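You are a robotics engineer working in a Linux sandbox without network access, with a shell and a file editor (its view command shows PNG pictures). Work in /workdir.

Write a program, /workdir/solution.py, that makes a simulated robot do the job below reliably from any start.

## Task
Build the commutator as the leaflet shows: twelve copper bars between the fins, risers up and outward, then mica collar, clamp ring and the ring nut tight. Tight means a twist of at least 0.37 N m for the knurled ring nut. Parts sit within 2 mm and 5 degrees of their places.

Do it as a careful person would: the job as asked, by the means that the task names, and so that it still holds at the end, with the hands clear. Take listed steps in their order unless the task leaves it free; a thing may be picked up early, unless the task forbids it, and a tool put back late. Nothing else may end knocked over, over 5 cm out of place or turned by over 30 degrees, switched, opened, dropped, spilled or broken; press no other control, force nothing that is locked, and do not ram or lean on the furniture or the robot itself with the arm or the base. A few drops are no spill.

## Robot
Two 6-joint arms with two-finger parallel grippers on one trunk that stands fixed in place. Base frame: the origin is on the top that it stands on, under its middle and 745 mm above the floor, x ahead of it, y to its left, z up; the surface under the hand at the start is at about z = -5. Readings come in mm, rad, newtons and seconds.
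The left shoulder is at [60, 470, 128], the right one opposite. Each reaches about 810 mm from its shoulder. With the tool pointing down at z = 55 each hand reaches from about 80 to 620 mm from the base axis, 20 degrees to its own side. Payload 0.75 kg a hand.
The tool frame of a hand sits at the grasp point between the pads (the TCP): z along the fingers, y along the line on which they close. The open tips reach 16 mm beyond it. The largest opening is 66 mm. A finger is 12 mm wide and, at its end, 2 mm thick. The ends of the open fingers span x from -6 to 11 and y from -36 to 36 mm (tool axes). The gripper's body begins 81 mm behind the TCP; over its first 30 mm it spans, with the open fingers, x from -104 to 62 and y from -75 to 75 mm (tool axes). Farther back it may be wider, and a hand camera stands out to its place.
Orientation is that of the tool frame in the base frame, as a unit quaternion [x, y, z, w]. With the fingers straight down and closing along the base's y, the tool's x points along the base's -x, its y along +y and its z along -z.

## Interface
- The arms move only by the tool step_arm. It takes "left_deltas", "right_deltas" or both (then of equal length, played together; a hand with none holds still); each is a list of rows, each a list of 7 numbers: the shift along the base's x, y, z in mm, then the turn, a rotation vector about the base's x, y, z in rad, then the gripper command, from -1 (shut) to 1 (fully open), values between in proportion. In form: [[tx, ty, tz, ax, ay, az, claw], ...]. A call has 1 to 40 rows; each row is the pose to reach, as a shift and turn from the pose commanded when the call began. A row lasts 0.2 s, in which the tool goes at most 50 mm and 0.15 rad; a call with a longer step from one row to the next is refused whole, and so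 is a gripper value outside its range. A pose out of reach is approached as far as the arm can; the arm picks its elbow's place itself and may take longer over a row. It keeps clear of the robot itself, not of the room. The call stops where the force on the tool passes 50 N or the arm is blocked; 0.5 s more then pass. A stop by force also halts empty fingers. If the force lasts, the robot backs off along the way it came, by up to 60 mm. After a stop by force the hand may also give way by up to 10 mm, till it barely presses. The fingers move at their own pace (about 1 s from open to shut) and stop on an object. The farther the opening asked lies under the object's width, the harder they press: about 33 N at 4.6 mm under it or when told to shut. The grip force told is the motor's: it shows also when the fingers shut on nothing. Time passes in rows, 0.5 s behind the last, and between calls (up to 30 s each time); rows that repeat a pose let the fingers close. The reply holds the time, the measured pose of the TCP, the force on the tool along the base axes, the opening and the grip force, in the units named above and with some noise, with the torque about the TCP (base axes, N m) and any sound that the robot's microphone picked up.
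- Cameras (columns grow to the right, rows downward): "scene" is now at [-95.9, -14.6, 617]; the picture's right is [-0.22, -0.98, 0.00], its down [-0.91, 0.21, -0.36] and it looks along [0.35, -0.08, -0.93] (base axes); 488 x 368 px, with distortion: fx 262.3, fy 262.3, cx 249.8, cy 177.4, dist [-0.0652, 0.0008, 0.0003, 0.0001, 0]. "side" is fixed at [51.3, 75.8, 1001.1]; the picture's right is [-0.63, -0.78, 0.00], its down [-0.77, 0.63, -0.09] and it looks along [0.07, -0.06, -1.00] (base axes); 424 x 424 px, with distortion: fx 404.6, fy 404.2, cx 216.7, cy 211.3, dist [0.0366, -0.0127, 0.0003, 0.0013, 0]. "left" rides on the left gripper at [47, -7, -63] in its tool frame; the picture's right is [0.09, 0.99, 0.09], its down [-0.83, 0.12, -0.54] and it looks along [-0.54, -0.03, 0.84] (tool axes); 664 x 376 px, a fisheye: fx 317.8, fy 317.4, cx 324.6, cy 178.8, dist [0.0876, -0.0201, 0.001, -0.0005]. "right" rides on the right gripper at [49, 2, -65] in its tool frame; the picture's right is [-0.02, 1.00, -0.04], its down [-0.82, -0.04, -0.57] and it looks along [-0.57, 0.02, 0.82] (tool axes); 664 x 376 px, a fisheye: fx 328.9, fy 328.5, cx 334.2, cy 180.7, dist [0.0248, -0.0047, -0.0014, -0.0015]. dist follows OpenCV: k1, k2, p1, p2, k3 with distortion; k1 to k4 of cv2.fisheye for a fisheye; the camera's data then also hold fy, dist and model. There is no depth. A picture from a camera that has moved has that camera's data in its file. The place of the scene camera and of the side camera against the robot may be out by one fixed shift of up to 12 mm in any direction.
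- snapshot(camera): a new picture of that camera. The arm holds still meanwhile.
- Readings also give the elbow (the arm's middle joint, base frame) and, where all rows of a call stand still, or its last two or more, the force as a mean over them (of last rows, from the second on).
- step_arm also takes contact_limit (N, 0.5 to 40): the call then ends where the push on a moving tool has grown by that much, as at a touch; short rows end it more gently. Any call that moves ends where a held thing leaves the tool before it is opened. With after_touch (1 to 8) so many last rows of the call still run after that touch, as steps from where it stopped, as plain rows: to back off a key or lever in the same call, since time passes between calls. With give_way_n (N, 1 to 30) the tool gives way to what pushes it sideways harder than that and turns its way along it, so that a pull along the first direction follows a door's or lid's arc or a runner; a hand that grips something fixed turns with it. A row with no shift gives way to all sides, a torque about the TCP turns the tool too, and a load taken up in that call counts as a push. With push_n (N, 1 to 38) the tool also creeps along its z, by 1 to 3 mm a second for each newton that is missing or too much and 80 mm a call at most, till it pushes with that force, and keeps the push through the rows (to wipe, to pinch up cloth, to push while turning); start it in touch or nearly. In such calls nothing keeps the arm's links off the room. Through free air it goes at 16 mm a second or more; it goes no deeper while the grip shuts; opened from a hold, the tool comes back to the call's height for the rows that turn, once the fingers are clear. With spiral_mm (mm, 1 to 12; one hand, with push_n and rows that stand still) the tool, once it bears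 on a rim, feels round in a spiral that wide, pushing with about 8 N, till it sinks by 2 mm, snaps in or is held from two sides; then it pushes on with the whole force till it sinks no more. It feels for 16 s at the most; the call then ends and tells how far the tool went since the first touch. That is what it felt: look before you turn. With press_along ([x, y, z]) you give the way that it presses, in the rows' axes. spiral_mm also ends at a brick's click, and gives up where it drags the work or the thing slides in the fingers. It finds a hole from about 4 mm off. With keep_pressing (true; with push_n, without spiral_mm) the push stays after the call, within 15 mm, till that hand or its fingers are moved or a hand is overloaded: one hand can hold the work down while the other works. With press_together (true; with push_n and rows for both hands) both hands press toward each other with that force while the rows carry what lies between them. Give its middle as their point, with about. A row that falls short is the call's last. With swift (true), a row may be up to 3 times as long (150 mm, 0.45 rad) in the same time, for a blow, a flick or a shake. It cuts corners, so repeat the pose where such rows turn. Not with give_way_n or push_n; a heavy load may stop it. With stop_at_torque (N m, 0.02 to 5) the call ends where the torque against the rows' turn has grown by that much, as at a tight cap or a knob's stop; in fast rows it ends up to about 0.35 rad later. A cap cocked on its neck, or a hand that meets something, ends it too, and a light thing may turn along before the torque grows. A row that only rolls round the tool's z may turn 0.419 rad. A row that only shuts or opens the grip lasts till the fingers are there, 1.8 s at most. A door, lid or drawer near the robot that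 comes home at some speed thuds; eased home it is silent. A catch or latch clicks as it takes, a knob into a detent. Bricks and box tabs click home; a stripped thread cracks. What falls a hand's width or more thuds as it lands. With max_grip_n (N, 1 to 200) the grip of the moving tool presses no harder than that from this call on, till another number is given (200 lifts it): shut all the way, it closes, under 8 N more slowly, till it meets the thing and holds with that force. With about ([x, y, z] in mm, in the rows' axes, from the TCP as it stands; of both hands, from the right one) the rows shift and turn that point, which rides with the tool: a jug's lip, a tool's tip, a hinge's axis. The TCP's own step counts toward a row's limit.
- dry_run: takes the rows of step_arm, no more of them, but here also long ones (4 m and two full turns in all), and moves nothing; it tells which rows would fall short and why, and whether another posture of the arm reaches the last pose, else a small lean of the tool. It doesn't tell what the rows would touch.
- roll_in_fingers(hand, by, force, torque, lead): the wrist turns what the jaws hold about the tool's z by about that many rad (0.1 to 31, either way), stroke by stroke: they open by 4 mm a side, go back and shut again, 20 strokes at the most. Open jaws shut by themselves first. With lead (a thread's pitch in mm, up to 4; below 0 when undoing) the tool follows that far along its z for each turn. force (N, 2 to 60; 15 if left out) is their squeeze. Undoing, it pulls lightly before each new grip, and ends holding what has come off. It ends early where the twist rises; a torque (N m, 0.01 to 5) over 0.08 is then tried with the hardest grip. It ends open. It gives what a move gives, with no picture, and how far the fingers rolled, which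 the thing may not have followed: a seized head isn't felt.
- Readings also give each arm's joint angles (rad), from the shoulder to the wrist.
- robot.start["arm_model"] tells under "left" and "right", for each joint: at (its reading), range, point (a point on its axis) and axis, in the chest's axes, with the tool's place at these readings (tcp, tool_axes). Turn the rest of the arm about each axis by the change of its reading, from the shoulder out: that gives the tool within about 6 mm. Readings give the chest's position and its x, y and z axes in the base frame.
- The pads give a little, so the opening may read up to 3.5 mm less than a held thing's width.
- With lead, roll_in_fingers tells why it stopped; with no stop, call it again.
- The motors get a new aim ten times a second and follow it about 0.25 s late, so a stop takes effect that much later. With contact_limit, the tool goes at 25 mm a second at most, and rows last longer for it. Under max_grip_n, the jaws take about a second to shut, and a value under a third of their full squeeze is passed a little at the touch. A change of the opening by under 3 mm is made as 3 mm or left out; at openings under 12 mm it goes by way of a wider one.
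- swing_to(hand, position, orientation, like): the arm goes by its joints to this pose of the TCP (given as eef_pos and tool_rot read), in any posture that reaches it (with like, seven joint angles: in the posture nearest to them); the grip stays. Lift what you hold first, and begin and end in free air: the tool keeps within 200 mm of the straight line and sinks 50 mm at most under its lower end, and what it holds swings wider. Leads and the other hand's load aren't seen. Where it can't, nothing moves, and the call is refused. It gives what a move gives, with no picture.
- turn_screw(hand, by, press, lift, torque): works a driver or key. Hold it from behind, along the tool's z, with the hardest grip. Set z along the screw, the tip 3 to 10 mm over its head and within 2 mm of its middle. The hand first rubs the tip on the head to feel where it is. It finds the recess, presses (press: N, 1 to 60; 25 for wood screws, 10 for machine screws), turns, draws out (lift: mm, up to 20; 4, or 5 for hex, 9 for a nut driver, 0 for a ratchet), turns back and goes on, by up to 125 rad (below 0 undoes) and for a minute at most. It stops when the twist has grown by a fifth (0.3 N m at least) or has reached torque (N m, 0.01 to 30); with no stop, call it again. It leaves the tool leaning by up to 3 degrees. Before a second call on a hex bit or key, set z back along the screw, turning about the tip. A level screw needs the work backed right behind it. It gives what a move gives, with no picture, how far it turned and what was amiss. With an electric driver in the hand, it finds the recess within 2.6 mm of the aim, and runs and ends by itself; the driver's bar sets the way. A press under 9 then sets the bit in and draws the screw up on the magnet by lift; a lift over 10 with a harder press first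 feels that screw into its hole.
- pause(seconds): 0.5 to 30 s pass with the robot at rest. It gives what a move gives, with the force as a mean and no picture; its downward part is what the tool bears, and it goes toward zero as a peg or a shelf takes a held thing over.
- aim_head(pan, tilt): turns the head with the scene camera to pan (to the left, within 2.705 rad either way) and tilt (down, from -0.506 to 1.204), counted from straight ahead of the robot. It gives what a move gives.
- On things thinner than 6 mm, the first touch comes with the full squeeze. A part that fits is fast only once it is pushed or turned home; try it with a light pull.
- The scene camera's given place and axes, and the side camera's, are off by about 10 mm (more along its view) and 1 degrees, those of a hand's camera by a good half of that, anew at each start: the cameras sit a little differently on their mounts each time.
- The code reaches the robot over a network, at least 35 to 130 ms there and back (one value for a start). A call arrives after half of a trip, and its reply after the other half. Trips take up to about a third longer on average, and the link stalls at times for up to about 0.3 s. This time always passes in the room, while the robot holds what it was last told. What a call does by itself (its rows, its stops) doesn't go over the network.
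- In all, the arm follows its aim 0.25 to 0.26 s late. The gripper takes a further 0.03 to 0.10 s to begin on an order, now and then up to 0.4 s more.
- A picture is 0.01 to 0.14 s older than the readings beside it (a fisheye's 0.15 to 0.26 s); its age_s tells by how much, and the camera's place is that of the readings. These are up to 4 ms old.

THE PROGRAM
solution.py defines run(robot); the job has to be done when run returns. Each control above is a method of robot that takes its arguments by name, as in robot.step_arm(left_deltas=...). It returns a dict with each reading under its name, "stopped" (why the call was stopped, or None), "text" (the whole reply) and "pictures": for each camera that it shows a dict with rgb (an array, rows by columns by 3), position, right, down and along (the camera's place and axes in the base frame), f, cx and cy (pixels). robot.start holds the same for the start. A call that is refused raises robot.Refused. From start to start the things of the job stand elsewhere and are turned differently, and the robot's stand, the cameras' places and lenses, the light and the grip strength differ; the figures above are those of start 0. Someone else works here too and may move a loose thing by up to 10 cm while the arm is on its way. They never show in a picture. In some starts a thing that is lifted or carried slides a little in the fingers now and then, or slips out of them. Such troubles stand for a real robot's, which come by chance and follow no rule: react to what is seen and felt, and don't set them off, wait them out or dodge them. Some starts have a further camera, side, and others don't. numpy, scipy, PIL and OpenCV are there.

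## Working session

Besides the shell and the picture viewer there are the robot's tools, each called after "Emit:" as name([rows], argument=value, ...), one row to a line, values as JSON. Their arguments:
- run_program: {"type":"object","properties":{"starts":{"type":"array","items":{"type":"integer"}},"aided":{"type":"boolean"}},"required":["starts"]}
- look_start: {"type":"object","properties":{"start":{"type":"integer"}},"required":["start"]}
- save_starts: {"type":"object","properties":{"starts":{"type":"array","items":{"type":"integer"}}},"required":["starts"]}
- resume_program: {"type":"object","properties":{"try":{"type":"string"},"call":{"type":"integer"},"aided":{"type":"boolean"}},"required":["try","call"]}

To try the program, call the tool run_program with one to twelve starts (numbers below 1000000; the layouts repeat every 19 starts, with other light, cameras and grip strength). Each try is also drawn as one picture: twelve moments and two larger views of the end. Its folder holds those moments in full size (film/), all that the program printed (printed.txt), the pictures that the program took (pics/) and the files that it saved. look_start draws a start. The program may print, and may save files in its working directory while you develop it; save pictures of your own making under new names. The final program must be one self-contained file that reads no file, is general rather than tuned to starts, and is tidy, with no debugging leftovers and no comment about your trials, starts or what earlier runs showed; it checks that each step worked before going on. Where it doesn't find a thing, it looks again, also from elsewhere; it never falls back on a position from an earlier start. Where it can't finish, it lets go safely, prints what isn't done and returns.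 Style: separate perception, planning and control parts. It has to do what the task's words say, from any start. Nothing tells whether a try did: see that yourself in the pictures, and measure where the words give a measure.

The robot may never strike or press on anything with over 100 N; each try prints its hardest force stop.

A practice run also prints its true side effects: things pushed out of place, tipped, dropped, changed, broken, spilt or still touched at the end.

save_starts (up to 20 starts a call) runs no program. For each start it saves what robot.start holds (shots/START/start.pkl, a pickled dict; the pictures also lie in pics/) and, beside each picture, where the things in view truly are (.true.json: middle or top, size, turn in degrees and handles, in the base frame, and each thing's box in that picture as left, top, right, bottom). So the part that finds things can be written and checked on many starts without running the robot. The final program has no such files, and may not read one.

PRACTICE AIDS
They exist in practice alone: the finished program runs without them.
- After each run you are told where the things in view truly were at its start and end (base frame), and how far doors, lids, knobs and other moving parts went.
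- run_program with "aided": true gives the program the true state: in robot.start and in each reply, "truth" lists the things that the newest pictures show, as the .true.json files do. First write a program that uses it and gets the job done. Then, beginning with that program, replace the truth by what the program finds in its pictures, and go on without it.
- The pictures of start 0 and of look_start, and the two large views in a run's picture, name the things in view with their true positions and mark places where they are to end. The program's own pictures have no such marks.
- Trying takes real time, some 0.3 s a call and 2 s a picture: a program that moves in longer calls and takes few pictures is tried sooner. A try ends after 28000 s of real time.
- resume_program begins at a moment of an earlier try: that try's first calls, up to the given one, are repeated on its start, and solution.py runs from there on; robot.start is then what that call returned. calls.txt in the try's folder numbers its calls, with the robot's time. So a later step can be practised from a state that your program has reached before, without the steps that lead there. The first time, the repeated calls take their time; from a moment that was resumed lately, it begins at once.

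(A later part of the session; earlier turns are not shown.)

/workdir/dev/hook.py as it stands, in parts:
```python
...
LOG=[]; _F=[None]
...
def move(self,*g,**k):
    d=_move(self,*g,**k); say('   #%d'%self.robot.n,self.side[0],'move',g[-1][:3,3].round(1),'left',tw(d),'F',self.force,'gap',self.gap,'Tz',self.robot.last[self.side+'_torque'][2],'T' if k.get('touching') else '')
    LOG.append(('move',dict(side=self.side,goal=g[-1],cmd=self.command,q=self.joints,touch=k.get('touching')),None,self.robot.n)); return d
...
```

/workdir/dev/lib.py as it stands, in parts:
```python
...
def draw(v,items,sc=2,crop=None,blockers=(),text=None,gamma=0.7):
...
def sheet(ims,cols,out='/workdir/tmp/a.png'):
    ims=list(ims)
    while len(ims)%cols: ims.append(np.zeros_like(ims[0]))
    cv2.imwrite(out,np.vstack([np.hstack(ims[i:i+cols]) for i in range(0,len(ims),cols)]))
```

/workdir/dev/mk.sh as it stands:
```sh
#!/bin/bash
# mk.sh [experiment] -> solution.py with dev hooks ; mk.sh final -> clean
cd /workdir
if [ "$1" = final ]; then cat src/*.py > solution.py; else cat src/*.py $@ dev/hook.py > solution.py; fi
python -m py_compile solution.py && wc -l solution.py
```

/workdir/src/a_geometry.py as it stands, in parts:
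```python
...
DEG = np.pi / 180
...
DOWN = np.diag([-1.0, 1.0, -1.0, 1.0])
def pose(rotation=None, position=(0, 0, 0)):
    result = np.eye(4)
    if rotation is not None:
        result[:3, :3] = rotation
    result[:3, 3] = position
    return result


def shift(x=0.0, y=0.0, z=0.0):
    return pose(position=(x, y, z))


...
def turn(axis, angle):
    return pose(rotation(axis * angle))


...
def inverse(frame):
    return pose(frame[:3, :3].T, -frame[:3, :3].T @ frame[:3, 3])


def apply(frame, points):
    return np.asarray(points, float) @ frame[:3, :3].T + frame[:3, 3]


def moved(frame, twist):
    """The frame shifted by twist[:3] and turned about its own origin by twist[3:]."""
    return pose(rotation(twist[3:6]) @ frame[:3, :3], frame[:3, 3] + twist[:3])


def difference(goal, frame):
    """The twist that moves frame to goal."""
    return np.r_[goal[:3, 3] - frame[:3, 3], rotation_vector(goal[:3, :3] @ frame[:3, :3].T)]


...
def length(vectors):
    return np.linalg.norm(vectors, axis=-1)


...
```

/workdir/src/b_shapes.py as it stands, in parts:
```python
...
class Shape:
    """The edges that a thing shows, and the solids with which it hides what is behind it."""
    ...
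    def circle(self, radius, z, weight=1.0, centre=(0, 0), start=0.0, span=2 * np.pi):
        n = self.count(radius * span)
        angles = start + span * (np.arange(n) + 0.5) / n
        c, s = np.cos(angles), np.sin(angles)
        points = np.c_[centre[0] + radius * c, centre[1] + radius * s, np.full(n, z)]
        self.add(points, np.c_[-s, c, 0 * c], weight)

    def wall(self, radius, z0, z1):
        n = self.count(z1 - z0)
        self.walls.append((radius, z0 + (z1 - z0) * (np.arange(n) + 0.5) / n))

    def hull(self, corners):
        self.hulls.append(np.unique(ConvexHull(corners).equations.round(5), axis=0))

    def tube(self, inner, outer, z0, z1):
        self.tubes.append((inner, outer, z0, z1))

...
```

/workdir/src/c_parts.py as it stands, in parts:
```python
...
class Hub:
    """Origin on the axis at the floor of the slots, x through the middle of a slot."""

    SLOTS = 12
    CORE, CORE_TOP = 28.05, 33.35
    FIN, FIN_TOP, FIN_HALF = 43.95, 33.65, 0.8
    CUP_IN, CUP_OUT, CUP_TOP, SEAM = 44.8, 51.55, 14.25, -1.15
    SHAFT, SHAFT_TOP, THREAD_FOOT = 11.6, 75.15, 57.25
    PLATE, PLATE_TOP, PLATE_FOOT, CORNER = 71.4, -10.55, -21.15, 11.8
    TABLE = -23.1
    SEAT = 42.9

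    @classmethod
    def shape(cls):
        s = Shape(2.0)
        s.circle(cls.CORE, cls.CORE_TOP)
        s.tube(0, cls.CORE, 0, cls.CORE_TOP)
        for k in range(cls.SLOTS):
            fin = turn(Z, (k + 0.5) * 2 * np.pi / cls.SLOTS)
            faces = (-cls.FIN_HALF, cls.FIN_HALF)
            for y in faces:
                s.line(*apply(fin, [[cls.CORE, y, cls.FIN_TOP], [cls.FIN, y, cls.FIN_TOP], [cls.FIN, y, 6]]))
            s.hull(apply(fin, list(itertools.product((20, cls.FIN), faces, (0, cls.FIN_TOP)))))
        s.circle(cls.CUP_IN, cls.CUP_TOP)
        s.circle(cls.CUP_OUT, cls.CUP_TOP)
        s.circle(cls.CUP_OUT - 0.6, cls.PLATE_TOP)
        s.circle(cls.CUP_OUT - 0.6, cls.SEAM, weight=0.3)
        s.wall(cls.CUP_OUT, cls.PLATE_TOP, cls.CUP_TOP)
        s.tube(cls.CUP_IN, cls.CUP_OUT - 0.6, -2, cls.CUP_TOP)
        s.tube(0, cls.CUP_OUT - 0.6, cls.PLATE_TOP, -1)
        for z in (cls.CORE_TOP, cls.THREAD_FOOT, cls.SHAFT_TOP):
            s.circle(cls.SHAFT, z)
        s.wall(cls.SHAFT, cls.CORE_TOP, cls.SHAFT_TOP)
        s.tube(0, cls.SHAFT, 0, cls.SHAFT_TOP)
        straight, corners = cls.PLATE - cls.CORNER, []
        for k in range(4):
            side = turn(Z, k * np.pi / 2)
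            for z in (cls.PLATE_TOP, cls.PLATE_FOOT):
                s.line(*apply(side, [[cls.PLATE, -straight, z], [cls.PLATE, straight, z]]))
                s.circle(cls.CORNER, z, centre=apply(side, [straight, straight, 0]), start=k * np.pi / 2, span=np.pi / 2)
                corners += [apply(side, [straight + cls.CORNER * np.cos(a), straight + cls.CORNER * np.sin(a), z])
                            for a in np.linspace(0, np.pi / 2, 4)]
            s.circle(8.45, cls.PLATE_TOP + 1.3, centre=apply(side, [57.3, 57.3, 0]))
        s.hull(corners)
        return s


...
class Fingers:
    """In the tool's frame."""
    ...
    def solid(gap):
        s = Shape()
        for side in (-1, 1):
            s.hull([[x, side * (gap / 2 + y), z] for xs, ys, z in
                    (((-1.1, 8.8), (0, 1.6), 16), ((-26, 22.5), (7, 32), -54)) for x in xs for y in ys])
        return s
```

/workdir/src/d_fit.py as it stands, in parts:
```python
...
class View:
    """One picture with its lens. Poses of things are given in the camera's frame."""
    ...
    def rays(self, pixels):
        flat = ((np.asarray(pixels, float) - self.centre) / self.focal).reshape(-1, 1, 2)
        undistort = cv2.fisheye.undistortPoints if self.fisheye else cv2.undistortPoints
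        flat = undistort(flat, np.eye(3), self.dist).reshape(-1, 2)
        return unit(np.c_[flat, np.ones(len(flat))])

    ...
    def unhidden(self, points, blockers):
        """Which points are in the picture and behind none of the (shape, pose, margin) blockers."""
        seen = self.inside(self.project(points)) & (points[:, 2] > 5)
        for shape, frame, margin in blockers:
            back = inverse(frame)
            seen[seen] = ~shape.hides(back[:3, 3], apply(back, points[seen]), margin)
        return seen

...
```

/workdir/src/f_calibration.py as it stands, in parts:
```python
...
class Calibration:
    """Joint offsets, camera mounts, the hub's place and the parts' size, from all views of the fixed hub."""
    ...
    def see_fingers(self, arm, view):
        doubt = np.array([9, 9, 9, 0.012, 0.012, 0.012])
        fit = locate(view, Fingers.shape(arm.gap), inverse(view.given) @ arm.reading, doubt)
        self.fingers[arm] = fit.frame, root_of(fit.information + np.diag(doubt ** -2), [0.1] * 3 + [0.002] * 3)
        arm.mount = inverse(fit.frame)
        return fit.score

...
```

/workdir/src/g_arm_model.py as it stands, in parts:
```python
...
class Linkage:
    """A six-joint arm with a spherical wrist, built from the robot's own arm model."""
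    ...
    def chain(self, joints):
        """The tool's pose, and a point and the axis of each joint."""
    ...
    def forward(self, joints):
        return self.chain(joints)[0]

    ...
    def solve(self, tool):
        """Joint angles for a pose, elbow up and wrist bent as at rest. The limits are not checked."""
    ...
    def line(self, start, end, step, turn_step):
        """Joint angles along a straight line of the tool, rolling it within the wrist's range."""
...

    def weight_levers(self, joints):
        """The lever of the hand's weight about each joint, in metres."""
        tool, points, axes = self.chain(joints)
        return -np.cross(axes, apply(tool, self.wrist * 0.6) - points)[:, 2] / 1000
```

View /workdir/tmp/a.png

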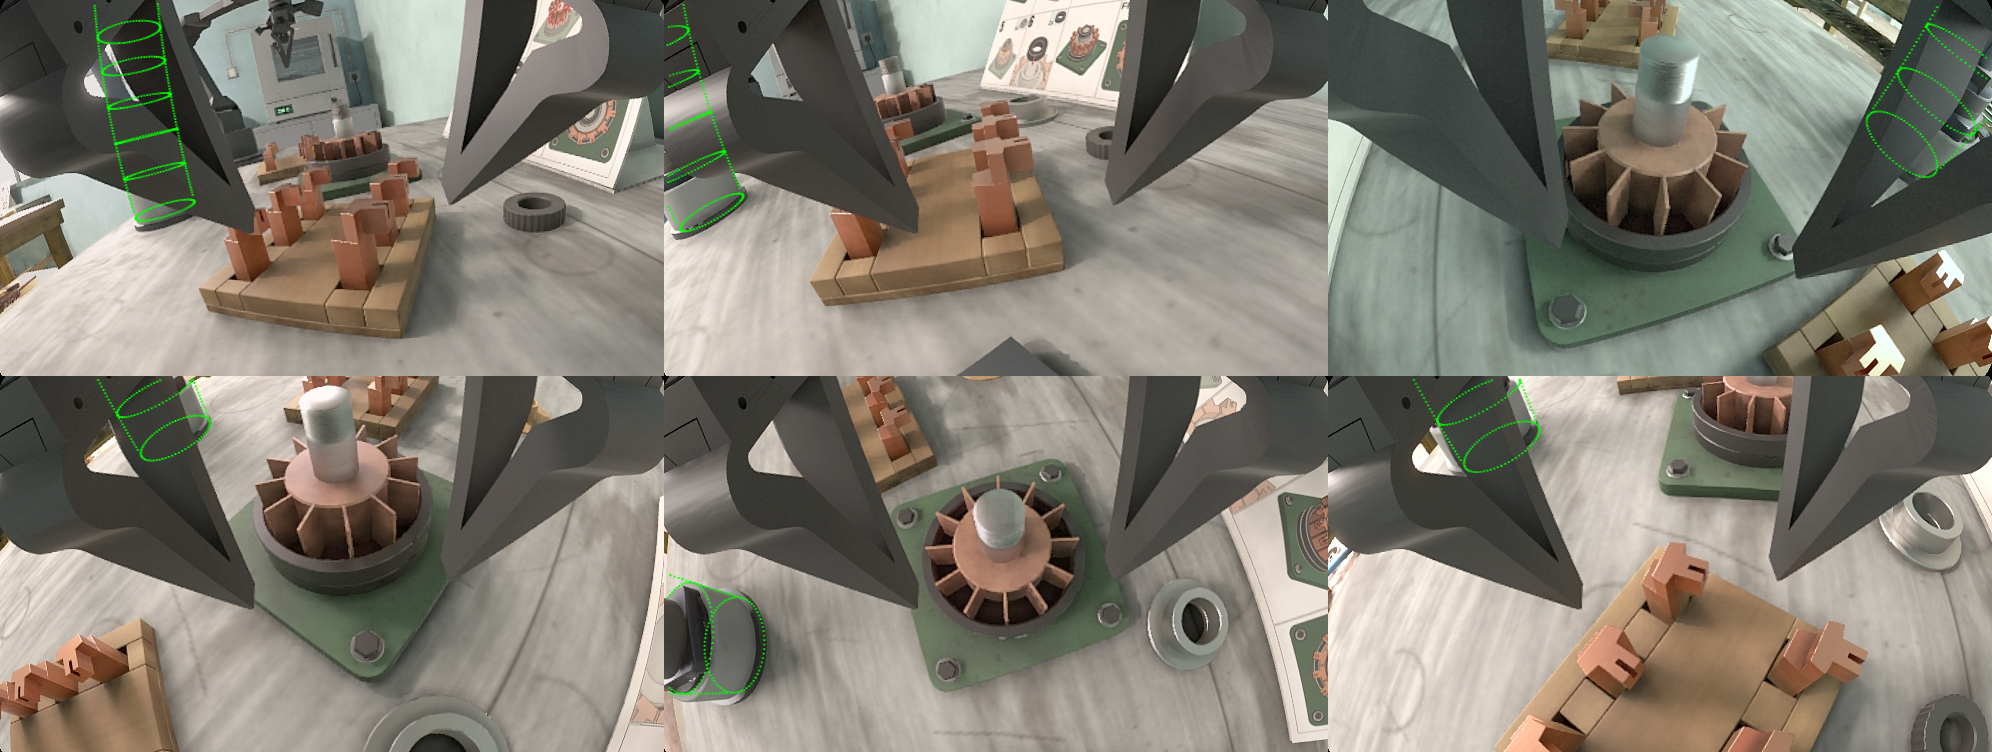

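```bash
cd /workdir && python - <<'E'
p='src/g_arm_model.py'; s=open(p).read()
s=s[:s.index("    def weight_levers")].rstrip()+"\n\n\n"
open(p,'w').write(s)
E
cat > src/k_control.py <<'E'
# ======================================================================================
# Control
# ======================================================================================


class Trouble(Exception):
    """A step did not work."""


class Lag:
    """Learns how far beyond its goal a soft arm must be aimed, for friction, its weight and its load.

    The gains: an offset of the aim (6), each joint's friction (6), the shoulder's friction under
    weight (1), the weight that each joint is short of bearing (6), and the share of the load (1).
    """

    COMPLIANCE = np.array([1.3, 0.5, 0.33, 1.5, 1.4, 4.0]) * DEG
    SCATTER = np.array([0.55] * 3 + [0.13 * DEG] * 3)
    DRIFT = np.r_[[0.7] * 3, [0.12 * DEG] * 3, np.zeros(14)]

    def __init__(self, linkage):
        self.linkage = linkage
        self.gains = np.r_[np.zeros(6), np.array([0.25, 0.35, 0.45, 0.12, 0.22, 0.35, 0.8]) * DEG, np.full(6, 5.0), 1]
        self.doubt = np.diag(np.r_[np.zeros(6), np.full(6, 0.1 * DEG), 0.3 * DEG, np.full(6, 1.5), 0.25] ** 2)
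        self.restart()

    def restart(self):
        self.gains[:6] = self.doubt[:6] = self.doubt[:, :6] = 0
        self.doubt += np.diag((4 * self.DRIFT) ** 2)

    def effects(self, joints, directions, load):
        """The tool's pose, its Jacobian, and its twist for a unit of each gain."""
        tool, points, axes = self.linkage.chain(joints)
        jacobian = np.c_[np.cross(axes, tool[:3, 3] - points), axes].T
        levers = np.cross(axes, apply(tool, 0.6 * self.linkage.wrist) - points)[:, 2] / 1000
        offset = np.eye(6)
        offset[3:, 3:] = tool[:3, :3]
        friction, sag = jacobian * directions, jacobian * self.COMPLIANCE
        return tool, jacobian, np.c_[offset, friction, friction[:, 1] * abs(levers[1]), sag * levers,
                                     sag @ jacobian[2] * load / 1000]

    def aim(self, joints, directions, load):
        tool, _, effects = self.effects(joints, directions, load)
        return moved(tool, effects @ self.gains)

    def learn(self, joints, directions, load, reached):
        tool, jacobian, effects = self.effects(joints, directions, load)
        idle = jacobian * (1 - np.abs(directions)) * 0.5 * DEG
        spread = self.doubt @ effects.T
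        gain = spread @ np.linalg.inv(effects @ spread + np.diag(self.SCATTER ** 2) + idle @ idle.T)
        self.gains += gain @ difference(tool, reached)
        self.doubt -= gain @ spread.T

    def travel(self, angle):
        self.doubt += np.diag(self.DRIFT ** 2) * (0.05 + min(angle, 2))


class Arm:
    """Moves one arm to true poses: the readings corrected by the joints' calibrated offsets."""

    ROWS = 22

    def __init__(self, robot, side):
        self.robot, self.side = robot, side
        chest = pose(np.transpose(robot.start["chest axes"]), robot.start["chest position"])
        self.linkage = Linkage(robot.start["arm_model"][side], chest)
        self.outward = np.sign(self.linkage.shoulder[1])
        self.lag = Lag(self.linkage)
        self.offsets, self.mount = np.zeros(6), None
        self.load = 0.0
        self.read(robot.start)
        self.opening = self.gap
        self.command = self.lag.aim(self.joints, np.zeros(6), self.load)

    def read(self, reply):
        self.reading = pose(Rotation.from_quat(reply[self.side + "_tool_rot"]).as_matrix(), reply[self.side + "_eef_pos"])
        self.joints = self.linkage.solve(self.reading)
        self.gap = reply[self.side + "_finger_gap"]
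        self.torque = np.array(reply[self.side + "_torque"])

    @property
    def tool(self):
        return self.linkage.forward(self.joints + self.offsets)

    def joints_for(self, tool):
        return self.linkage.solve(tool) - self.offsets

    def play(self, aims, **options):
        """Sends the aims as rows; raises Trouble where the robot stops short of them."""
        claw = float(np.clip(2 * self.opening / Fingers.OPEN - 1, -1, 1))
        for part in np.array_split(np.array(aims), (len(aims) - 1) // self.ROWS + 1):
            rows = [difference(aim, self.command).tolist() + [claw] for aim in part]
            reply = self.robot.step_arm(**{self.side + "_deltas": rows}, **options)
            self.read(reply)
            if reply["stopped"] or "out of reach" in reply["text"]:
                self.lag.restart()
                self.command = self.lag.aim(self.joints, np.zeros(6), self.load)
                raise Trouble(reply["stopped"] or "a pose is out of reach")
            self.command = part[-1]

    def move(self, *goals, step=40.0, touching=False):
        """Goes through the goals in straight lines. Returns the twist that is left to the last one."""
        path = [self.joints]
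        for goal in goals:
            path += self.linkage.line(path[-1], self.joints_for(goal), step, 0.12)
        directions = np.clip(np.diff(path, axis=0) / (0.03 * DEG), -1, 1)
        aims = [self.lag.aim(joints, way, self.load) for joints, way in zip(path[1:], directions)]
        self.play(aims + aims[-1:] * 2)
        self.lag.travel(length(path[-1] - path[0]))
        if not touching:
            self.lag.learn(path[-1], directions[-1], self.load, self.reading)
        return difference(goals[-1], self.tool)

    def settle(self, *goals, within=1.5, step=20.0, tries=3):
        """Moves through free air until the tool has come to rest close to the last goal."""
        for _ in range(tries):
            left = self.move(*goals, step=step)
            if length(left[:3]) < within and length(left[3:]) < within * DEG:
                break
            goals = goals[-1:]
        return left

    def grip(self, opening, force=200):
        self.opening = opening
        self.play([self.command] * 6, max_grip_n=force)


E
sed -i "s/'F',self.force/'F',self.robot.last[self.side+'_wrist_force']/" dev/hook.py
cat >> dev/hook.py <<'E'
_learn=Lag.learn
def learn(self,*a):
    LOG.append(('learn',dict(side=self.linkage.shoulder[1]>0,a=a),None,_F[1].n)); _learn(self,*a)
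Lag.learn=learn
E
cat > dev/e7.py <<'E'
def run(robot):
    arms=[Arm(robot,s) for s in('left','right')]; L,R=arms
    def snap(a,tag):
        r=robot.snapshot(camera=a.side); LOG.append(('view',dict(side=a.side,joints=a.joints,gap=a.gap,tag=tag),None,robot.n))
    def at(a,x,y,z): return shift(x,y*a.outward,z)@turn(Z,-a.outward*np.pi/2)@DOWN
    for a in arms: a.move(at(a,260,370,200))
    robot.snapshot(camera='scene')
    for a in arms:
        for y in (370,250,130,10): a.move(at(a,260,y,200)); snap(a,'survey')
        if a is L and abs(robot.start['left_eef_pos'][0]-266)<3:
            a.move(shift(230,20,200)@turn(Z,180*DEG)@DOWN@turn(Y,-25*DEG)); snap(a,'mast')
            a.move(shift(30,230,200)@turn(Z,-100*DEG)@DOWN@turn(Y,-35*DEG)); snap(a,'mast')
            for yaw in (0,-90,-180,90):
                for z in (60,160):
                    T=[shift(200*s,90*s,z)@turn(Z,yaw*DEG)@DOWN for s in np.linspace(1,0.1,19)]
                    robot.dry_run(left_deltas=[difference(t,a.command).tolist()+[1] for t in T])
        a.move(at(a,260,370,200))
E
dev/mk.sh dev/e7.py
```

```text
868 solution.py
```

Emit:
run_program(starts=[6,24,33,31,30,19], aided=true)

```text
start 6: the program ran to its end; ended at 66 s after 39 calls; force stops 0; side effects: none; picture: runs/010_start6/film.png
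truly, at the start (base frame, mm): copper bar middle [164.0, 176.0, 23.0], turned 2.0 degrees; copper bar middle [165.0, 130.0, 23.0], turned 12.0 degrees; copper bar middle [166.0, 86.0, 23.0], turned 2.0 degrees; copper bar middle [233.0, 177.0, 23.0], turned -8.0 degrees; copper bar middle [234.0, 133.0, 23.0], turned 2.0 degrees; copper bar middle [236.0, 88.0, 23.0], turned 2.0 degrees; copper bar middle [201.0, -204.0, 23.0], turned -22.0 degrees; copper bar middle [176.0, -241.0, 23.0], turned -34.0 degrees; copper bar middle [151.0, -278.0, 23.0], turned -34.0 degrees; copper bar middle [258.0, -243.0, 23.0], turned -34.0 degrees; copper bar middle [233.0, -280.0, 23.0], turned -34.0 degrees; copper bar middle [209.0, -317.0, 23.0], turned -34.0 degrees; mica collar middle [351.0, 177.0, 2.0], turned -103.0 degrees; steel clamp ring middle [378.0, -147.0, 4.0], turned -79.0 degrees; knurled ring nut middle [344.0, -287.0, -1.0], turned -64.0 degrees; leaflet middle [562.0, -106.0, 127.0], turned -100.0 degrees
truly, at the end (base frame, mm): copper bar middle [164.0, 176.0, 23.0], turned 2.0 degrees; copper bar middle [165.0, 130.0, 23.0], turned 12.0 degrees; copper bar middle [166.0, 86.0, 23.0], turned 2.0 degrees; copper bar middle [233.0, 177.0, 23.0], turned -8.0 degrees; copper bar middle [234.0, 133.0, 23.0], turned 2.0 degrees; copper bar middle [236.0, 88.0, 23.0], turned 2.0 degrees; copper bar middle [201.0, -204.0, 23.0], turned -22.0 degrees; copper bar middle [176.0, -241.0, 23.0], turned -34.0 degrees; copper bar middle [151.0, -278.0, 23.0], turned -34.0 degrees; copper bar middle [258.0, -243.0, 23.0], turned -34.0 degrees; copper bar middle [233.0, -280.0, 23.0], turned -34.0 degrees; copper bar middle [209.0, -317.0, 23.0], turned -34.0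 degrees; mica collar middle [351.0, 177.0, 2.0], turned -103.0 degrees; steel clamp ring middle [378.0, -147.0, 4.0], turned -79.0 degrees; knurled ring nut middle [344.0, -287.0, -1.0], turned -64.0 degrees; pocket block middle [200.0, -258.0, 1.0], turned -124.0 degrees
cpu 0

start 24: the program ran to its end; ended at 44 s after 23 calls; force stops 0; side effects: none; picture: runs/010_start24/film.png
truly, at the start (base frame, mm): copper bar middle [159.0, 187.0, 29.0], turned -14.0 degrees; copper bar middle [156.0, 142.0, 29.0], turned -3.0 degrees; copper bar middle [154.0, 97.0, 29.0], turned -3.0 degrees; copper bar middle [228.0, 183.0, 29.0], turned -2.0 degrees; copper bar middle [226.0, 139.0, 29.0], turned -3.0 degrees; copper bar middle [224.0, 94.0, 29.0], turned -3.0 degrees; copper bar middle [196.0, -203.0, 29.0], turned -3.0 degrees; copper bar middle [193.0, -247.0, 29.0], turned -3.0 degrees; copper bar middle [191.0, -291.0, 29.0], turned -14.0 degrees; copper bar middle [265.0, -207.0, 29.0], turned -3.0 degrees; copper bar middle [263.0, -252.0, 29.0], turned -3.0 degrees; copper bar middle [260.0, -296.0, 29.0], turned -3.0 degrees; mica collar middle [419.0, 152.0, 8.0], turned -71.0 degrees; steel clamp ring middle [391.0, -250.0, 10.0], turned -93.0 degrees; knurled ring nut middle [495.0, -300.0, 5.0], turned -62.0 degrees; pocket block middle [186.0, 140.0, 7.0], turned -93.0 degrees
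truly, at the end (base frame, mm): copper bar middle [159.0, 187.0, 29.0], turned -14.0 degrees; copper bar middle [156.0, 142.0, 29.0], turned -3.0 degrees; copper bar middle [154.0, 97.0, 29.0], turned -3.0 degrees; copper bar middle [228.0, 183.0, 29.0], turned -2.0 degrees; copper bar middle [226.0, 139.0, 29.0], turned -3.0 degrees; copper bar middle [224.0, 94.0, 29.0], turned -3.0 degrees; copper bar middle [196.0, -203.0, 29.0], turned -3.0 degrees; copper bar middle [193.0, -247.0, 29.0], turned -3.0 degrees; copper bar middle [191.0, -291.0, 29.0], turned -14.0 degrees; copper bar middle [265.0, -207.0, 29.0], turned -3.0 degrees; copper bar middle [263.0, -252.0, 29.0], turned -3.0 degrees; copper bar middle [260.0, -296.0, 29.0], turned -3.0 degrees; mica collar middle [419.0, 152.0, 8.0], turned -71.0 degrees; steel clamp ring middle [391.0, -250.0, 10.0], turned -93.0 degrees; knurled ring nut middle [495.0, -300.0, 5.0], turned -62.0 degrees; pocket block middle [223.0, -249.0, 7.0], turned -93.0 degrees
cpu 0

start 33: the program ran to its end; ended at 38 s after 22 calls; force stops 0; side effects: none; picture: runs/010_start33/film.png
truly, at the start (base frame, mm): copper bar middle [98.0, 124.0, 21.0], turned -6.0 degrees; copper bar middle [93.0, 81.0, 21.0], turned -6.0 degrees; copper bar middle [89.0, 39.0, 21.0], turned -6.0 degrees; copper bar middle [164.0, 117.0, 21.0], turned -6.0 degrees; copper bar middle [160.0, 75.0, 21.0], turned -6.0 degrees; copper bar middle [156.0, 32.0, 21.0], turned -1.0 degrees; copper bar middle [148.0, -174.0, 21.0], turned -22.0 degrees; copper bar middle [137.0, -215.0, 21.0], turned -15.0 degrees; copper bar middle [126.0, -257.0, 21.0], turned -15.0 degrees; copper bar middle [212.0, -191.0,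 21.0], turned -15.0 degrees; copper bar middle [201.0, -233.0, 21.0], turned -23.0 degrees; copper bar middle [190.0, -274.0, 21.0], turned -15.0 degrees; mica collar middle [317.0, -218.0, 1.0], turned -75.0 degrees; steel clamp ring middle [316.0, 196.0, 3.0], turned -165.0 degrees; knurled ring nut middle [231.0, -342.0, -3.0], turned -56.0 degrees; pocket block middle [164.0, -223.0, 0.0], turned -105.0 degrees
truly, at the end (base frame, mm): copper bar middle [98.0, 124.0, 21.0], turned -6.0 degrees; copper bar middle [93.0, 81.0, 21.0], turned -6.0 degrees; copper bar middle [89.0, 39.0, 21.0], turned -6.0 degrees; copper bar middle [164.0, 117.0, 21.0], turned -6.0 degrees; copper bar middle [160.0, 75.0, 21.0], turned -6.0 degrees; copper bar middle [156.0, 32.0, 21.0], turned -1.0 degrees; copper bar middle [148.0, -174.0, 21.0], turned -22.0 degrees; copper bar middle [137.0, -215.0, 21.0], turned -15.0 degrees; copper bar middle [126.0, -257.0, 21.0], turned -15.0 degrees; copper bar middle [212.0, -191.0, 21.0], turned -15.0 degrees; copper bar middle [201.0, -233.0, 21.0], turned -23.0 degrees; copper bar middle [190.0, -274.0, 21.0], turned -15.0 degrees; mica collar middle [317.0, -218.0, 1.0], turned -75.0 degrees; steel clamp ring middle [316.0, 196.0, 3.0], turned -165.0 degrees; knurled ring nut middle [231.0, -342.0, -3.0], turned -56.0 degrees; pocket block middle [164.0, -223.0, 0.0], turned -105.0 degrees
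cpu 0

start 31: the program ran to its end; ended at 41 s after 23 calls; force stops 0; side effects: none; picture: runs/010_start31/film.png
truly, at the start (base frame, mm): copper bar middle [247.0, 161.0, 23.0], turned -47.0 degrees; copper bar middle [216.0, 132.0, 23.0], turned -47.0 degrees; copper bar middle [184.0, 103.0, 23.0], turned -47.0 degrees; copper bar middle [292.0, 112.0, 23.0], turned -37.0 degrees; copper bar middle [261.0, 83.0, 23.0], turned -47.0 degrees; copper bar middle [230.0, 54.0, 23.0], turned -47.0 degrees; copper bar middle [181.0, -195.0, 23.0], turned 15.0 degrees; copper bar middle [192.0, -237.0, 23.0], turned 15.0 degrees; copper bar middle [203.0, -278.0, 23.0], turned 15.0 degrees; copper bar middle [245.0, -178.0, 23.0], turned 24.0 degrees; copper bar middle [256.0, -220.0, 23.0], turned 15.0 degrees; copper bar middle [267.0, -261.0, 23.0], turned 14.0 degrees; mica collar middle [335.0, -196.0, 3.0], turned -85.0 degrees; steel clamp ring middle [448.0, 29.0, 5.0], turned 6.0 degrees; knurled ring nut middle [281.0, -405.0, -1.0], turned -91.0 degrees; pocket block middle [219.0, -229.0, 2.0], turned -75.0 degrees
truly, at the end (base frame, mm): copper bar middle [247.0, 161.0, 23.0], turned -47.0 degrees; copper bar middle [216.0, 132.0, 23.0], turned -47.0 degrees; copper bar middle [184.0, 103.0, 23.0], turned -47.0 degrees; copper bar middle [292.0, 112.0, 23.0], turned -37.0 degrees; copper bar middle [261.0, 83.0, 23.0], turned -47.0 degrees; copper bar middle [230.0, 54.0, 23.0], turned -47.0 degrees; copper bar middle [181.0, -195.0, 23.0], turned 15.0 degrees; copper bar middle [192.0, -237.0, 23.0], turned 15.0 degrees; copper bar middle [203.0, -278.0, 23.0], turned 15.0 degrees; copper bar middle [245.0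, -178.0, 23.0], turned 24.0 degrees; copper bar middle [256.0, -220.0, 23.0], turned 15.0 degrees; copper bar middle [267.0, -261.0, 23.0], turned 14.0 degrees; mica collar middle [335.0, -196.0, 3.0], turned -85.0 degrees; steel clamp ring middle [448.0, 29.0, 5.0], turned 6.0 degrees; knurled ring nut middle [281.0, -405.0, -1.0], turned -91.0 degrees; pocket block middle [219.0, -229.0, 2.0], turned -75.0 degrees
cpu 0

start 30: the program ran to its end; ended at 41 s after 23 calls; force stops 0; side effects: none; picture: runs/010_start30/film.png
truly, at the start (base frame, mm): copper bar middle [30.0, 199.0, 22.0], turned -1.0 degrees; copper bar middle [29.0, 156.0, 22.0], turned -1.0 degrees; copper bar middle [28.0, 113.0, 22.0], turned -10.0 degrees; copper bar middle [98.0, 198.0, 22.0], turned -1.0 degrees; copper bar middle [97.0, 154.0, 22.0], turned 2.0 degrees; copper bar middle [96.0, 110.0, 22.0], turned -1.0 degrees; copper bar middle [78.0, -188.0, 22.0], turned 3.0 degrees; copper bar middle [80.0, -232.0, 22.0], turned 3.0 degrees; copper bar middle [83.0, -275.0, 22.0], turned 3.0 degrees; copper bar middle [146.0, -184.0, 22.0], turned 3.0 degrees; copper bar middle [148.0, -228.0, 22.0], turned 3.0 degrees; copper bar middle [150.0, -272.0, 22.0], turned -9.0 degrees; mica collar middle [292.0, -150.0, 2.0], turned -110.0 degrees; steel clamp ring middle [262.0, 132.0, 4.0], turned -54.0 degrees; knurled ring nut middle [292.0, -263.0, -2.0], turned -101.0 degrees; leaflet middle [514.0, 33.0, 125.0], turned -88.0 degrees
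truly, at the end (base frame, mm): copper bar middle [30.0, 199.0, 22.0], turned -1.0 degrees; copper bar middle [29.0, 156.0, 22.0], turned -1.0 degrees; copper bar middle [28.0, 113.0, 22.0], turned -10.0 degrees; copper bar middle [98.0, 198.0, 22.0], turned -1.0 degrees; copper bar middle [97.0, 154.0, 22.0], turned 2.0 degrees; copper bar middle [96.0, 110.0, 22.0], turned -1.0 degrees; copper bar middle [78.0, -188.0, 22.0], turned 3.0 degrees; copper bar middle [80.0, -232.0, 22.0], turned 3.0 degrees; copper bar middle [83.0, -275.0, 22.0], turned 3.0 degrees; copper bar middle [146.0, -184.0, 22.0], turned 3.0 degrees; copper bar middle [148.0, -228.0, 22.0], turned 3.0 degrees; copper bar middle [150.0, -272.0, 22.0], turned -9.0 degrees; mica collar middle [292.0, -150.0, 2.0], turned -110.0 degrees; steel clamp ring middle [262.0, 132.0, 4.0], turned -54.0 degrees; knurled ring nut middle [292.0, -263.0, -2.0], turned -101.0 degrees; pocket block middle [109.0, -230.0, 1.0], turned -87.0 degrees
cpu 0

start 19: the program ran to its end; ended at 41 s after 23 calls; force stops 0; side effects: none; picture: runs/010_start19/film.png
truly, at the start (base frame, mm): copper bar middle [51.0, 187.0, 24.0], turned 45.0 degrees; copper bar middle [87.0, 162.0, 24.0], turned 56.0 degrees; copper bar middle [122.0, 138.0, 24.0], turned 56.0 degrees; copper bar middle [89.0, 241.0, 24.0], turned 56.0 degrees; copper bar middle [124.0, 217.0, 24.0], turned 59.0 degrees; copper bar middle [161.0, 193.0, 24.0], turned 66.0 degrees; copper bar middle [168.0, -170.0, 24.0], turned -1.0 degrees; copper bar middle [168.0, -213.0, 24.0], turned -1.0 degrees; copper bar middle [168.0, -256.0, 24.0], turned -1.0 degrees; copper bar middle [235.0, -171.0, 24.0], turned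 -1.0 degrees; copper bar middle [234.0, -213.0, 24.0], turned -1.0 degrees; copper bar middle [234.0, -256.0, 24.0], turned -1.0 degrees; mica collar middle [278.0, 192.0, 4.0], turned -59.0 degrees; steel clamp ring middle [351.0, -14.0, 6.0], turned -88.0 degrees; knurled ring nut middle [295.0, -321.0, 1.0], turned 23.0 degrees; leaflet middle [515.0, 111.0, 136.0], turned -75.0 degrees
truly, at the end (base frame, mm): copper bar middle [51.0, 187.0, 24.0], turned 45.0 degrees; copper bar middle [87.0, 162.0, 24.0], turned 56.0 degrees; copper bar middle [122.0, 138.0, 24.0], turned 56.0 degrees; copper bar middle [89.0, 241.0, 24.0], turned 56.0 degrees; copper bar middle [124.0, 217.0, 24.0], turned 59.0 degrees; copper bar middle [161.0, 193.0, 24.0], turned 66.0 degrees; copper bar middle [168.0, -170.0, 24.0], turned -1.0 degrees; copper bar middle [168.0, -213.0, 24.0], turned -1.0 degrees; copper bar middle [168.0, -256.0, 24.0], turned -1.0 degrees; copper bar middle [235.0, -171.0, 24.0], turned -1.0 degrees; copper bar middle [234.0, -213.0, 24.0], turned -1.0 degrees; copper bar middle [234.0, -256.0, 24.0], turned -1.0 degrees; mica collar middle [278.0, 192.0, 4.0], turned -59.0 degrees; steel clamp ring middle [351.0, -14.0, 6.0], turned -88.0 degrees; knurled ring nut middle [295.0, -321.0, 1.0], turned 23.0 degrees; pocket block middle [196.0, -213.0, 3.0], turned -91.0 degrees
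cpu 0
```

```bash
cd /workdir; ls runs; cat runs/010_start6/say.txt | cut -c1-400
```

```text
002_start0
003_start0
005_start6
006_start6
006_start7
007_start6
008_start6
009_start6
010_start19
010_start24
010_start30
010_start31
010_start33
010_start6
   #2 l move [260. 370. 200.] left [ 0.3  0.   0.3 -0.2  0.8 -0.3] F [4.9, -3.0, 1.6] gap 65.9 Tz 0.11 
   #4 r move [ 260. -370.  200.] left [-0.6  0.5 -0.1  0.   0.3 -0.1] F [4.4, 4.1, 2.8] gap 65.9 Tz -0.11 
   #6 l move [260. 370. 200.] left [ 0.5  0.1  0.8 -0.2 -0.6  0.4] F [-4.9, -0.2, -2.9] gap 65.9 Tz 0.09 
   #8 l move [260. 250. 200.] left [-1.5 -0.5  0.4  0.3  0.   0.2] F [-2.6, 5.4, -2.7] gap 65.9 Tz -0.11 
   #10 l move [260. 130. 200.] left [-0.7 -0.7 -0.1 -0.1 -0.1 -0.2] F [-3.2, 7.8, -3.6] gap 65.9 Tz -0.13 
   #12 l move [260.  10. 200.] left [-0.2  1.1 -0.2  0.2  0.  -0. ] F [-4.7, 13.4, -4.8] gap 65.9 Tz -0.1 
   #15 l move [230.  20. 200.] left [ 1.6 -0.2  2.  -0.7 -0.3  0.1] F [-2.1, 1.8, -1.7] gap 65.9 Tz 0.04 
   #19 l move [ 30. 230. 200.] left [-0.1  0.8  0.3  0.3  0.2 -0.3] F [2.4, -4.7, 3.4] gap 65.9 Tz -0.09 
   #21 dry_run ["left hand would fall short: row 15, 16, 17, 18, 19 (row 15: the arm would meet the robot's body; short by 4.0 mm and 0.0 rad; no clear posture reaches the last pose from here)"]
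   #22 dry_run ["left hand would fall short: row 19 (row 19: the arm would meet the robot's body; short by 12.0 mm and 0.0 rad; no clear posture reaches the last pose from here; it does with the tool turned by [-0.262, 0.0, 0.0] rad about the base axes)"]
   #23 dry_run ["left hand would fall short: row 13, 14, 15, 16, 17, 18, 19 (row 13: the arm would meet the robot's body; short by 5.0 mm and 0.0 rad; no clear posture reaches the last pose from here)"]
   #24 dry_run ["left hand would fall short: row 17, 18, 19 (row 17: the arm would meet the robot's body; short by 11.0 mm and 0.0 rad; no clear posture reaches the last pose from here)"]
   #25 dry_run ["left hand would fall short: row 13, 14, 15, 16, 17, 18, 19 (row 13: the arm would meet the robot's body; short by 11.0 mm and 0.0 rad; no clear posture reaches the last pose from here)"]
   #26 dry_run ["left hand would fall short: row 15, 16, 17, 18, 19 (row 15: the arm would meet the robot's body; short by 10.0 mm and 0.0 rad; no clear posture reaches the last pose from here; it does with the tool turned by [-0.524, 0.0, 0.0] rad about the base axes)"]
   #27 dry_run ['left hand would fall short: row 1, 2, 3, 4, 5, 6, 7, 8, 9, 10, 11, 12, 13, 14, 15, 16, 17, 18, 19 (row 1: joint 6 at its end (1 is at the shoulder); short by 50.0 mm and 0.559 rad; no clear posture reaches the last pose from here)']
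   #28 dry_run ['left hand would fall short: row 1, 2, 3, 4, 5, 6, 7, 8, 9, 10, 11, 12, 13, 14, 15, 16, 17, 18, 19 (row 1: joint 6 at its end (1 is at the shoulder); short by 39.0 mm and 0.506 rad; no clear posture reaches the last pose from here)']
   #30 l move [260. 370. 200.] left [-0.2  0.4 -0.4 -0.2  0.   0.4] F [-4.6, 0.8, -3.8] gap 65.9 Tz 0.09 
   #31 r move [ 260. -370.  200.] left [ 0.4 -0.2  1.6  0.1 -0.2  0. ] F [-3.4, -3.1, -4.2] gap 65.9 Tz 0.11 
   #33 r move [ 260. -250.  200.] left [-1.2  0.3  0.3  0.2 -0.   0. ] F [-3.6, -4.1, -2.4] gap 65.9 Tz 0.12 
   #35 r move [ 260. -130.  200.] left [ 0.  -0.  -0.1  0.  -0.   0. ] F [-4.0, -7.7, -4.6] gap 65.9 Tz 0.08 
   #37 r move [260. -10. 200.] left [ 0.7  0.8  1.  -0.1  0.1  0.2] F [-5.5, -14.3, -5.5] gap 65.9 Tz 0.11 
   #39 r move [ 260. -370.  200.] left [ 1.3 -0.6  0.4  0.1  0.1 -0.3] F [4.6, 4.1, 2.6] gap 65.9 Tz 0.02 
```

```bash
cd /workdir && python dev/show.py 010_start6 3 1 7 9 11 13 16 20 32 34 36
```

```text
(no output)
```

View /workdir/tmp/a.png

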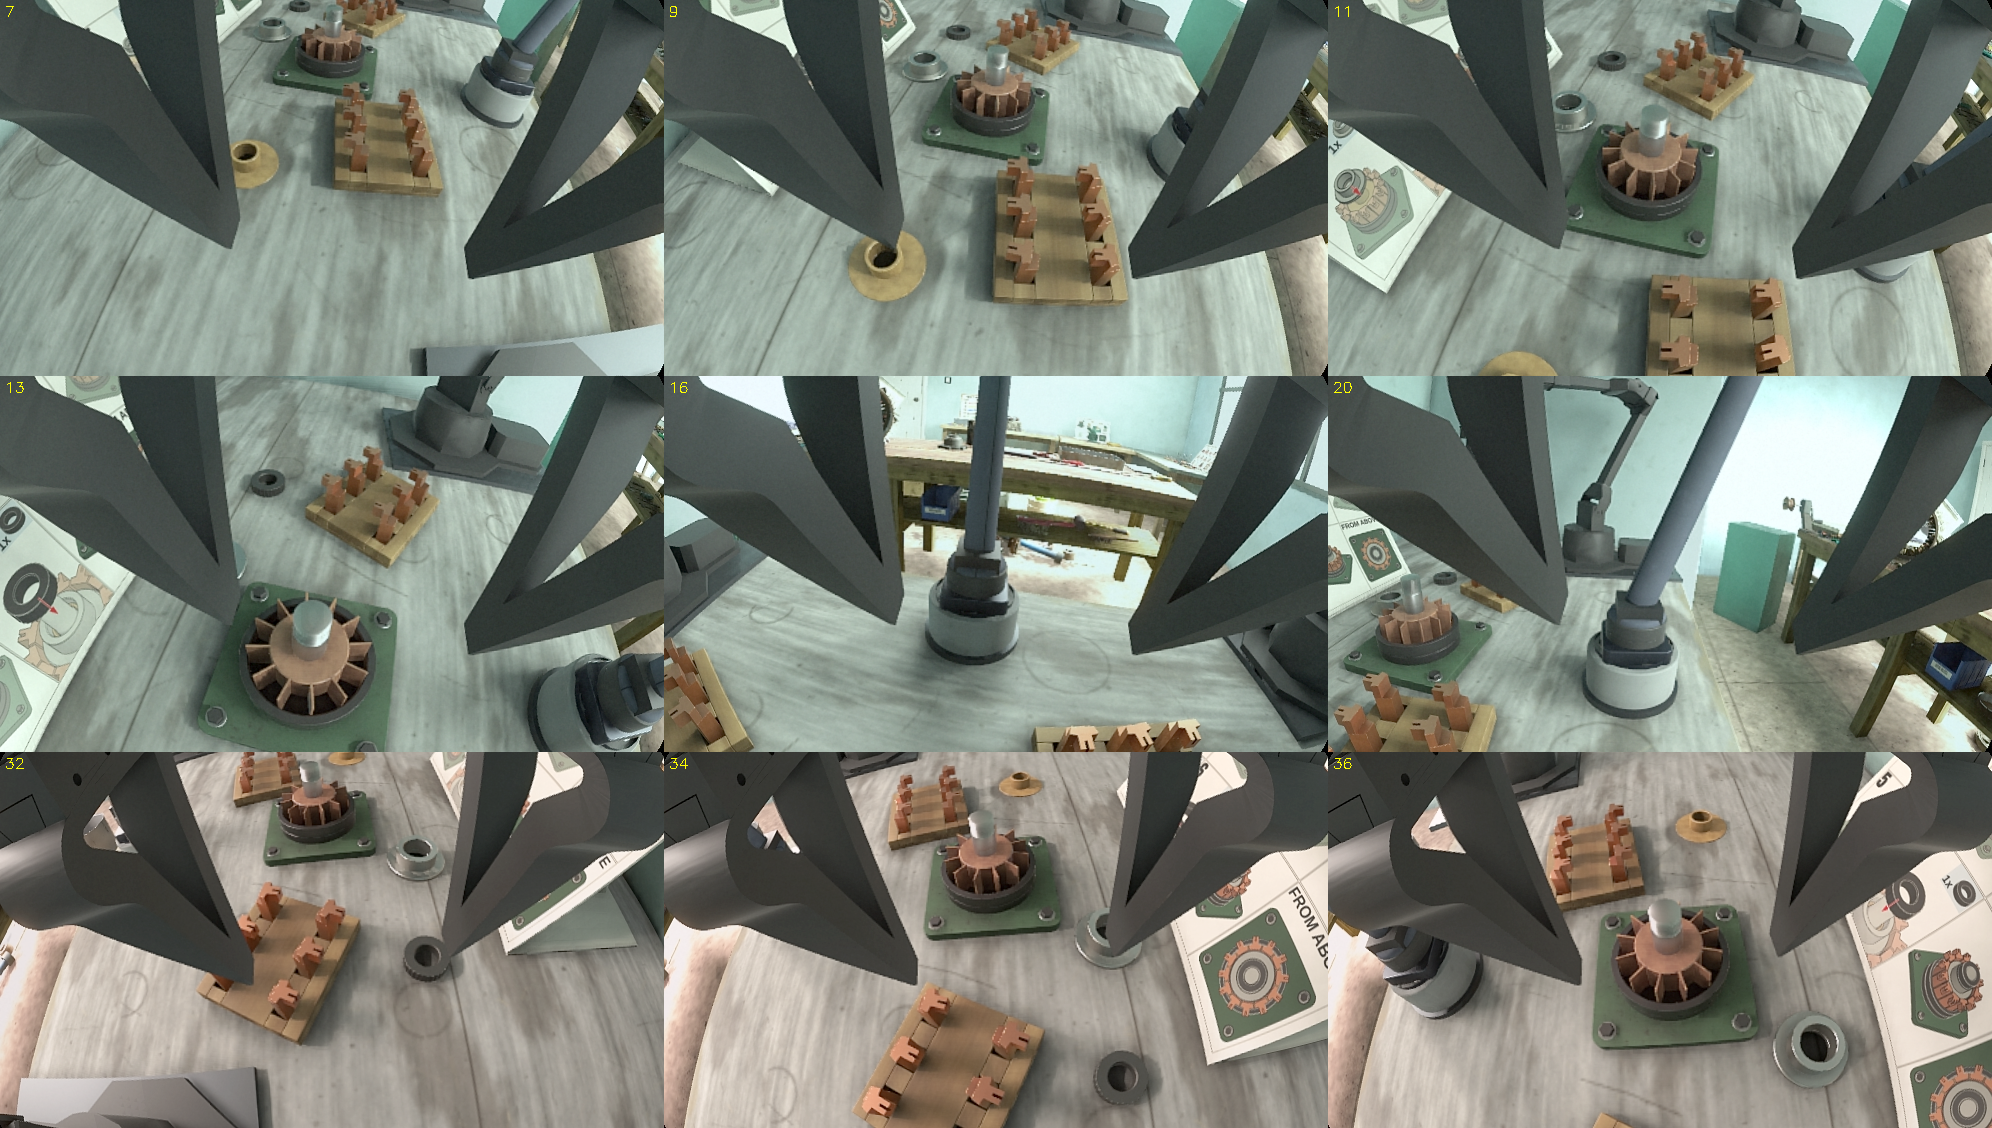

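```bash
cd /workdir && python - <<'E'
p='src/c_parts.py'; s=open(p).read()
a=s.index("    @classmethod\n    def shape(cls):\n        s = Shape(2.0)"); b=s.index("        straight, corners")
s=s[:a]+'''    @classmethod
    def turned_parts(cls):
        """What looks the same from all sides."""
        s = Shape(2.0)
        s.circle(cls.CORE, cls.CORE_TOP)
        s.tube(0, cls.CORE, 0, cls.CORE_TOP)
        s.circle(cls.CUP_IN, cls.CUP_TOP)
        s.circle(cls.CUP_OUT, cls.CUP_TOP)
        s.circle(cls.DISC, cls.PLATE_TOP)
        s.circle(cls.DISC, cls.SEAM, weight=0.3)
        s.wall(cls.CUP_OUT, cls.PLATE_TOP, cls.CUP_TOP)
        s.tube(cls.CUP_IN, cls.DISC, -2, cls.CUP_TOP)
        s.tube(0, cls.DISC, cls.PLATE_TOP, -1)
        for z in (cls.CORE_TOP, cls.THREAD_FOOT, cls.SHAFT_TOP):
            s.circle(cls.SHAFT, z)
        s.wall(cls.SHAFT, cls.CORE_TOP, cls.SHAFT_TOP)
        s.tube(0, cls.SHAFT, 0, cls.SHAFT_TOP)
        return s

    @classmethod
    def shape(cls):
        s = cls.turned_parts()
        for k in range(cls.SLOTS):
            fin = turn(Z, (k + 0.5) * 2 * np.pi / cls.SLOTS)
            faces = (-cls.FIN_HALF, cls.FIN_HALF)
            for y in faces:
                s.line(*apply(fin, [[cls.CORE, y, cls.FIN_TOP], [cls.FIN, y, cls.FIN_TOP], [cls.FIN, y, 6]]))
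            s.hull(apply(fin, list(itertools.product((20, cls.FIN), faces, (0, cls.FIN_TOP)))))
'''+s[b:]
s=s.replace("CUP_IN, CUP_OUT, CUP_TOP, SEAM = 44.8, 51.55, 14.25, -1.15","CUP_IN, CUP_OUT, CUP_TOP = 44.8, 51.55, 14.25\n    DISC, SEAM = 50.95, -1.15")
s=s.replace('''            s.hull([[x, side * (gap / 2 + y), z] for xs, ys, z in
                    (((-1.1, 8.8), (0, 1.6), 16), ((-26, 22.5), (7, 32), -54)) for x in xs for y in ys])
''','''            for sections in ((((-1.1, 8.8), (0, 1.6), 16), ((-31, 25), (8.5, 38), -68)),
                             (((-10, 18), (20, 32), -29), ((-10, 21), (20, 52), -40), ((-30, 25), (20, 70), -80))):
                s.hull([[x, side * (gap / 2 + y), z] for xs, ys, z in sections for x in xs for y in ys])
''')
open(p,'w').write(s)
E
cat >> dev/lib.py <<'E'
def load(run): return pickle.load(open(glob.glob(f'/workdir/runs/{run}*/log.pkl')[0],'rb'))
def survey(run):
    st,LOG=load(run)
    class Rb: start=st
    arms={s:Arm(Rb,s) for s in('left','right')}; cal=Calibration(list(arms.values()))
    for s,a in arms.items(): cal.see_fingers(a,View(st['pictures'][s]))
    V=[]
    for i,(k,kw,r,n) in enumerate(LOG):
        if k=='view' and kw['tag']=='survey':
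            a=arms[kw['side']]; p=LOG[i-1][2]['pictures'][a.side]; v=View(p); v.raw=p['rgb']; v.arm=a; v.joints=kw['joints']; v.gap=kw['gap']; v.n=n
            v.pose=a.linkage.forward(v.joints)@a.mount; v.fb=[(Fingers.solid(v.gap),inverse(a.mount),0.8)]; V.append(v)
    return st,cal,V
E
cat > tmp/t.py <<'E'
exec(open('/workdir/dev/lib.py').read())
ims=[]
for s in (6,24,33,31,30,19):
    st,cal,V=survey(f'010_start{s}')
    for v in (V[1],V[5]):
        px=np.mgrid[0:664:8,0:376:8].reshape(2,-1).T; h=~v.unhidden(v.rays(px)*1000,v.fb)
        v.raw=v.raw.copy(); v.raw[px[h,1],px[h,0]]=255; ims.append(draw(v,[],1))
sheet(ims,3)
E
python tmp/t.py
```

```text
(no output)
```

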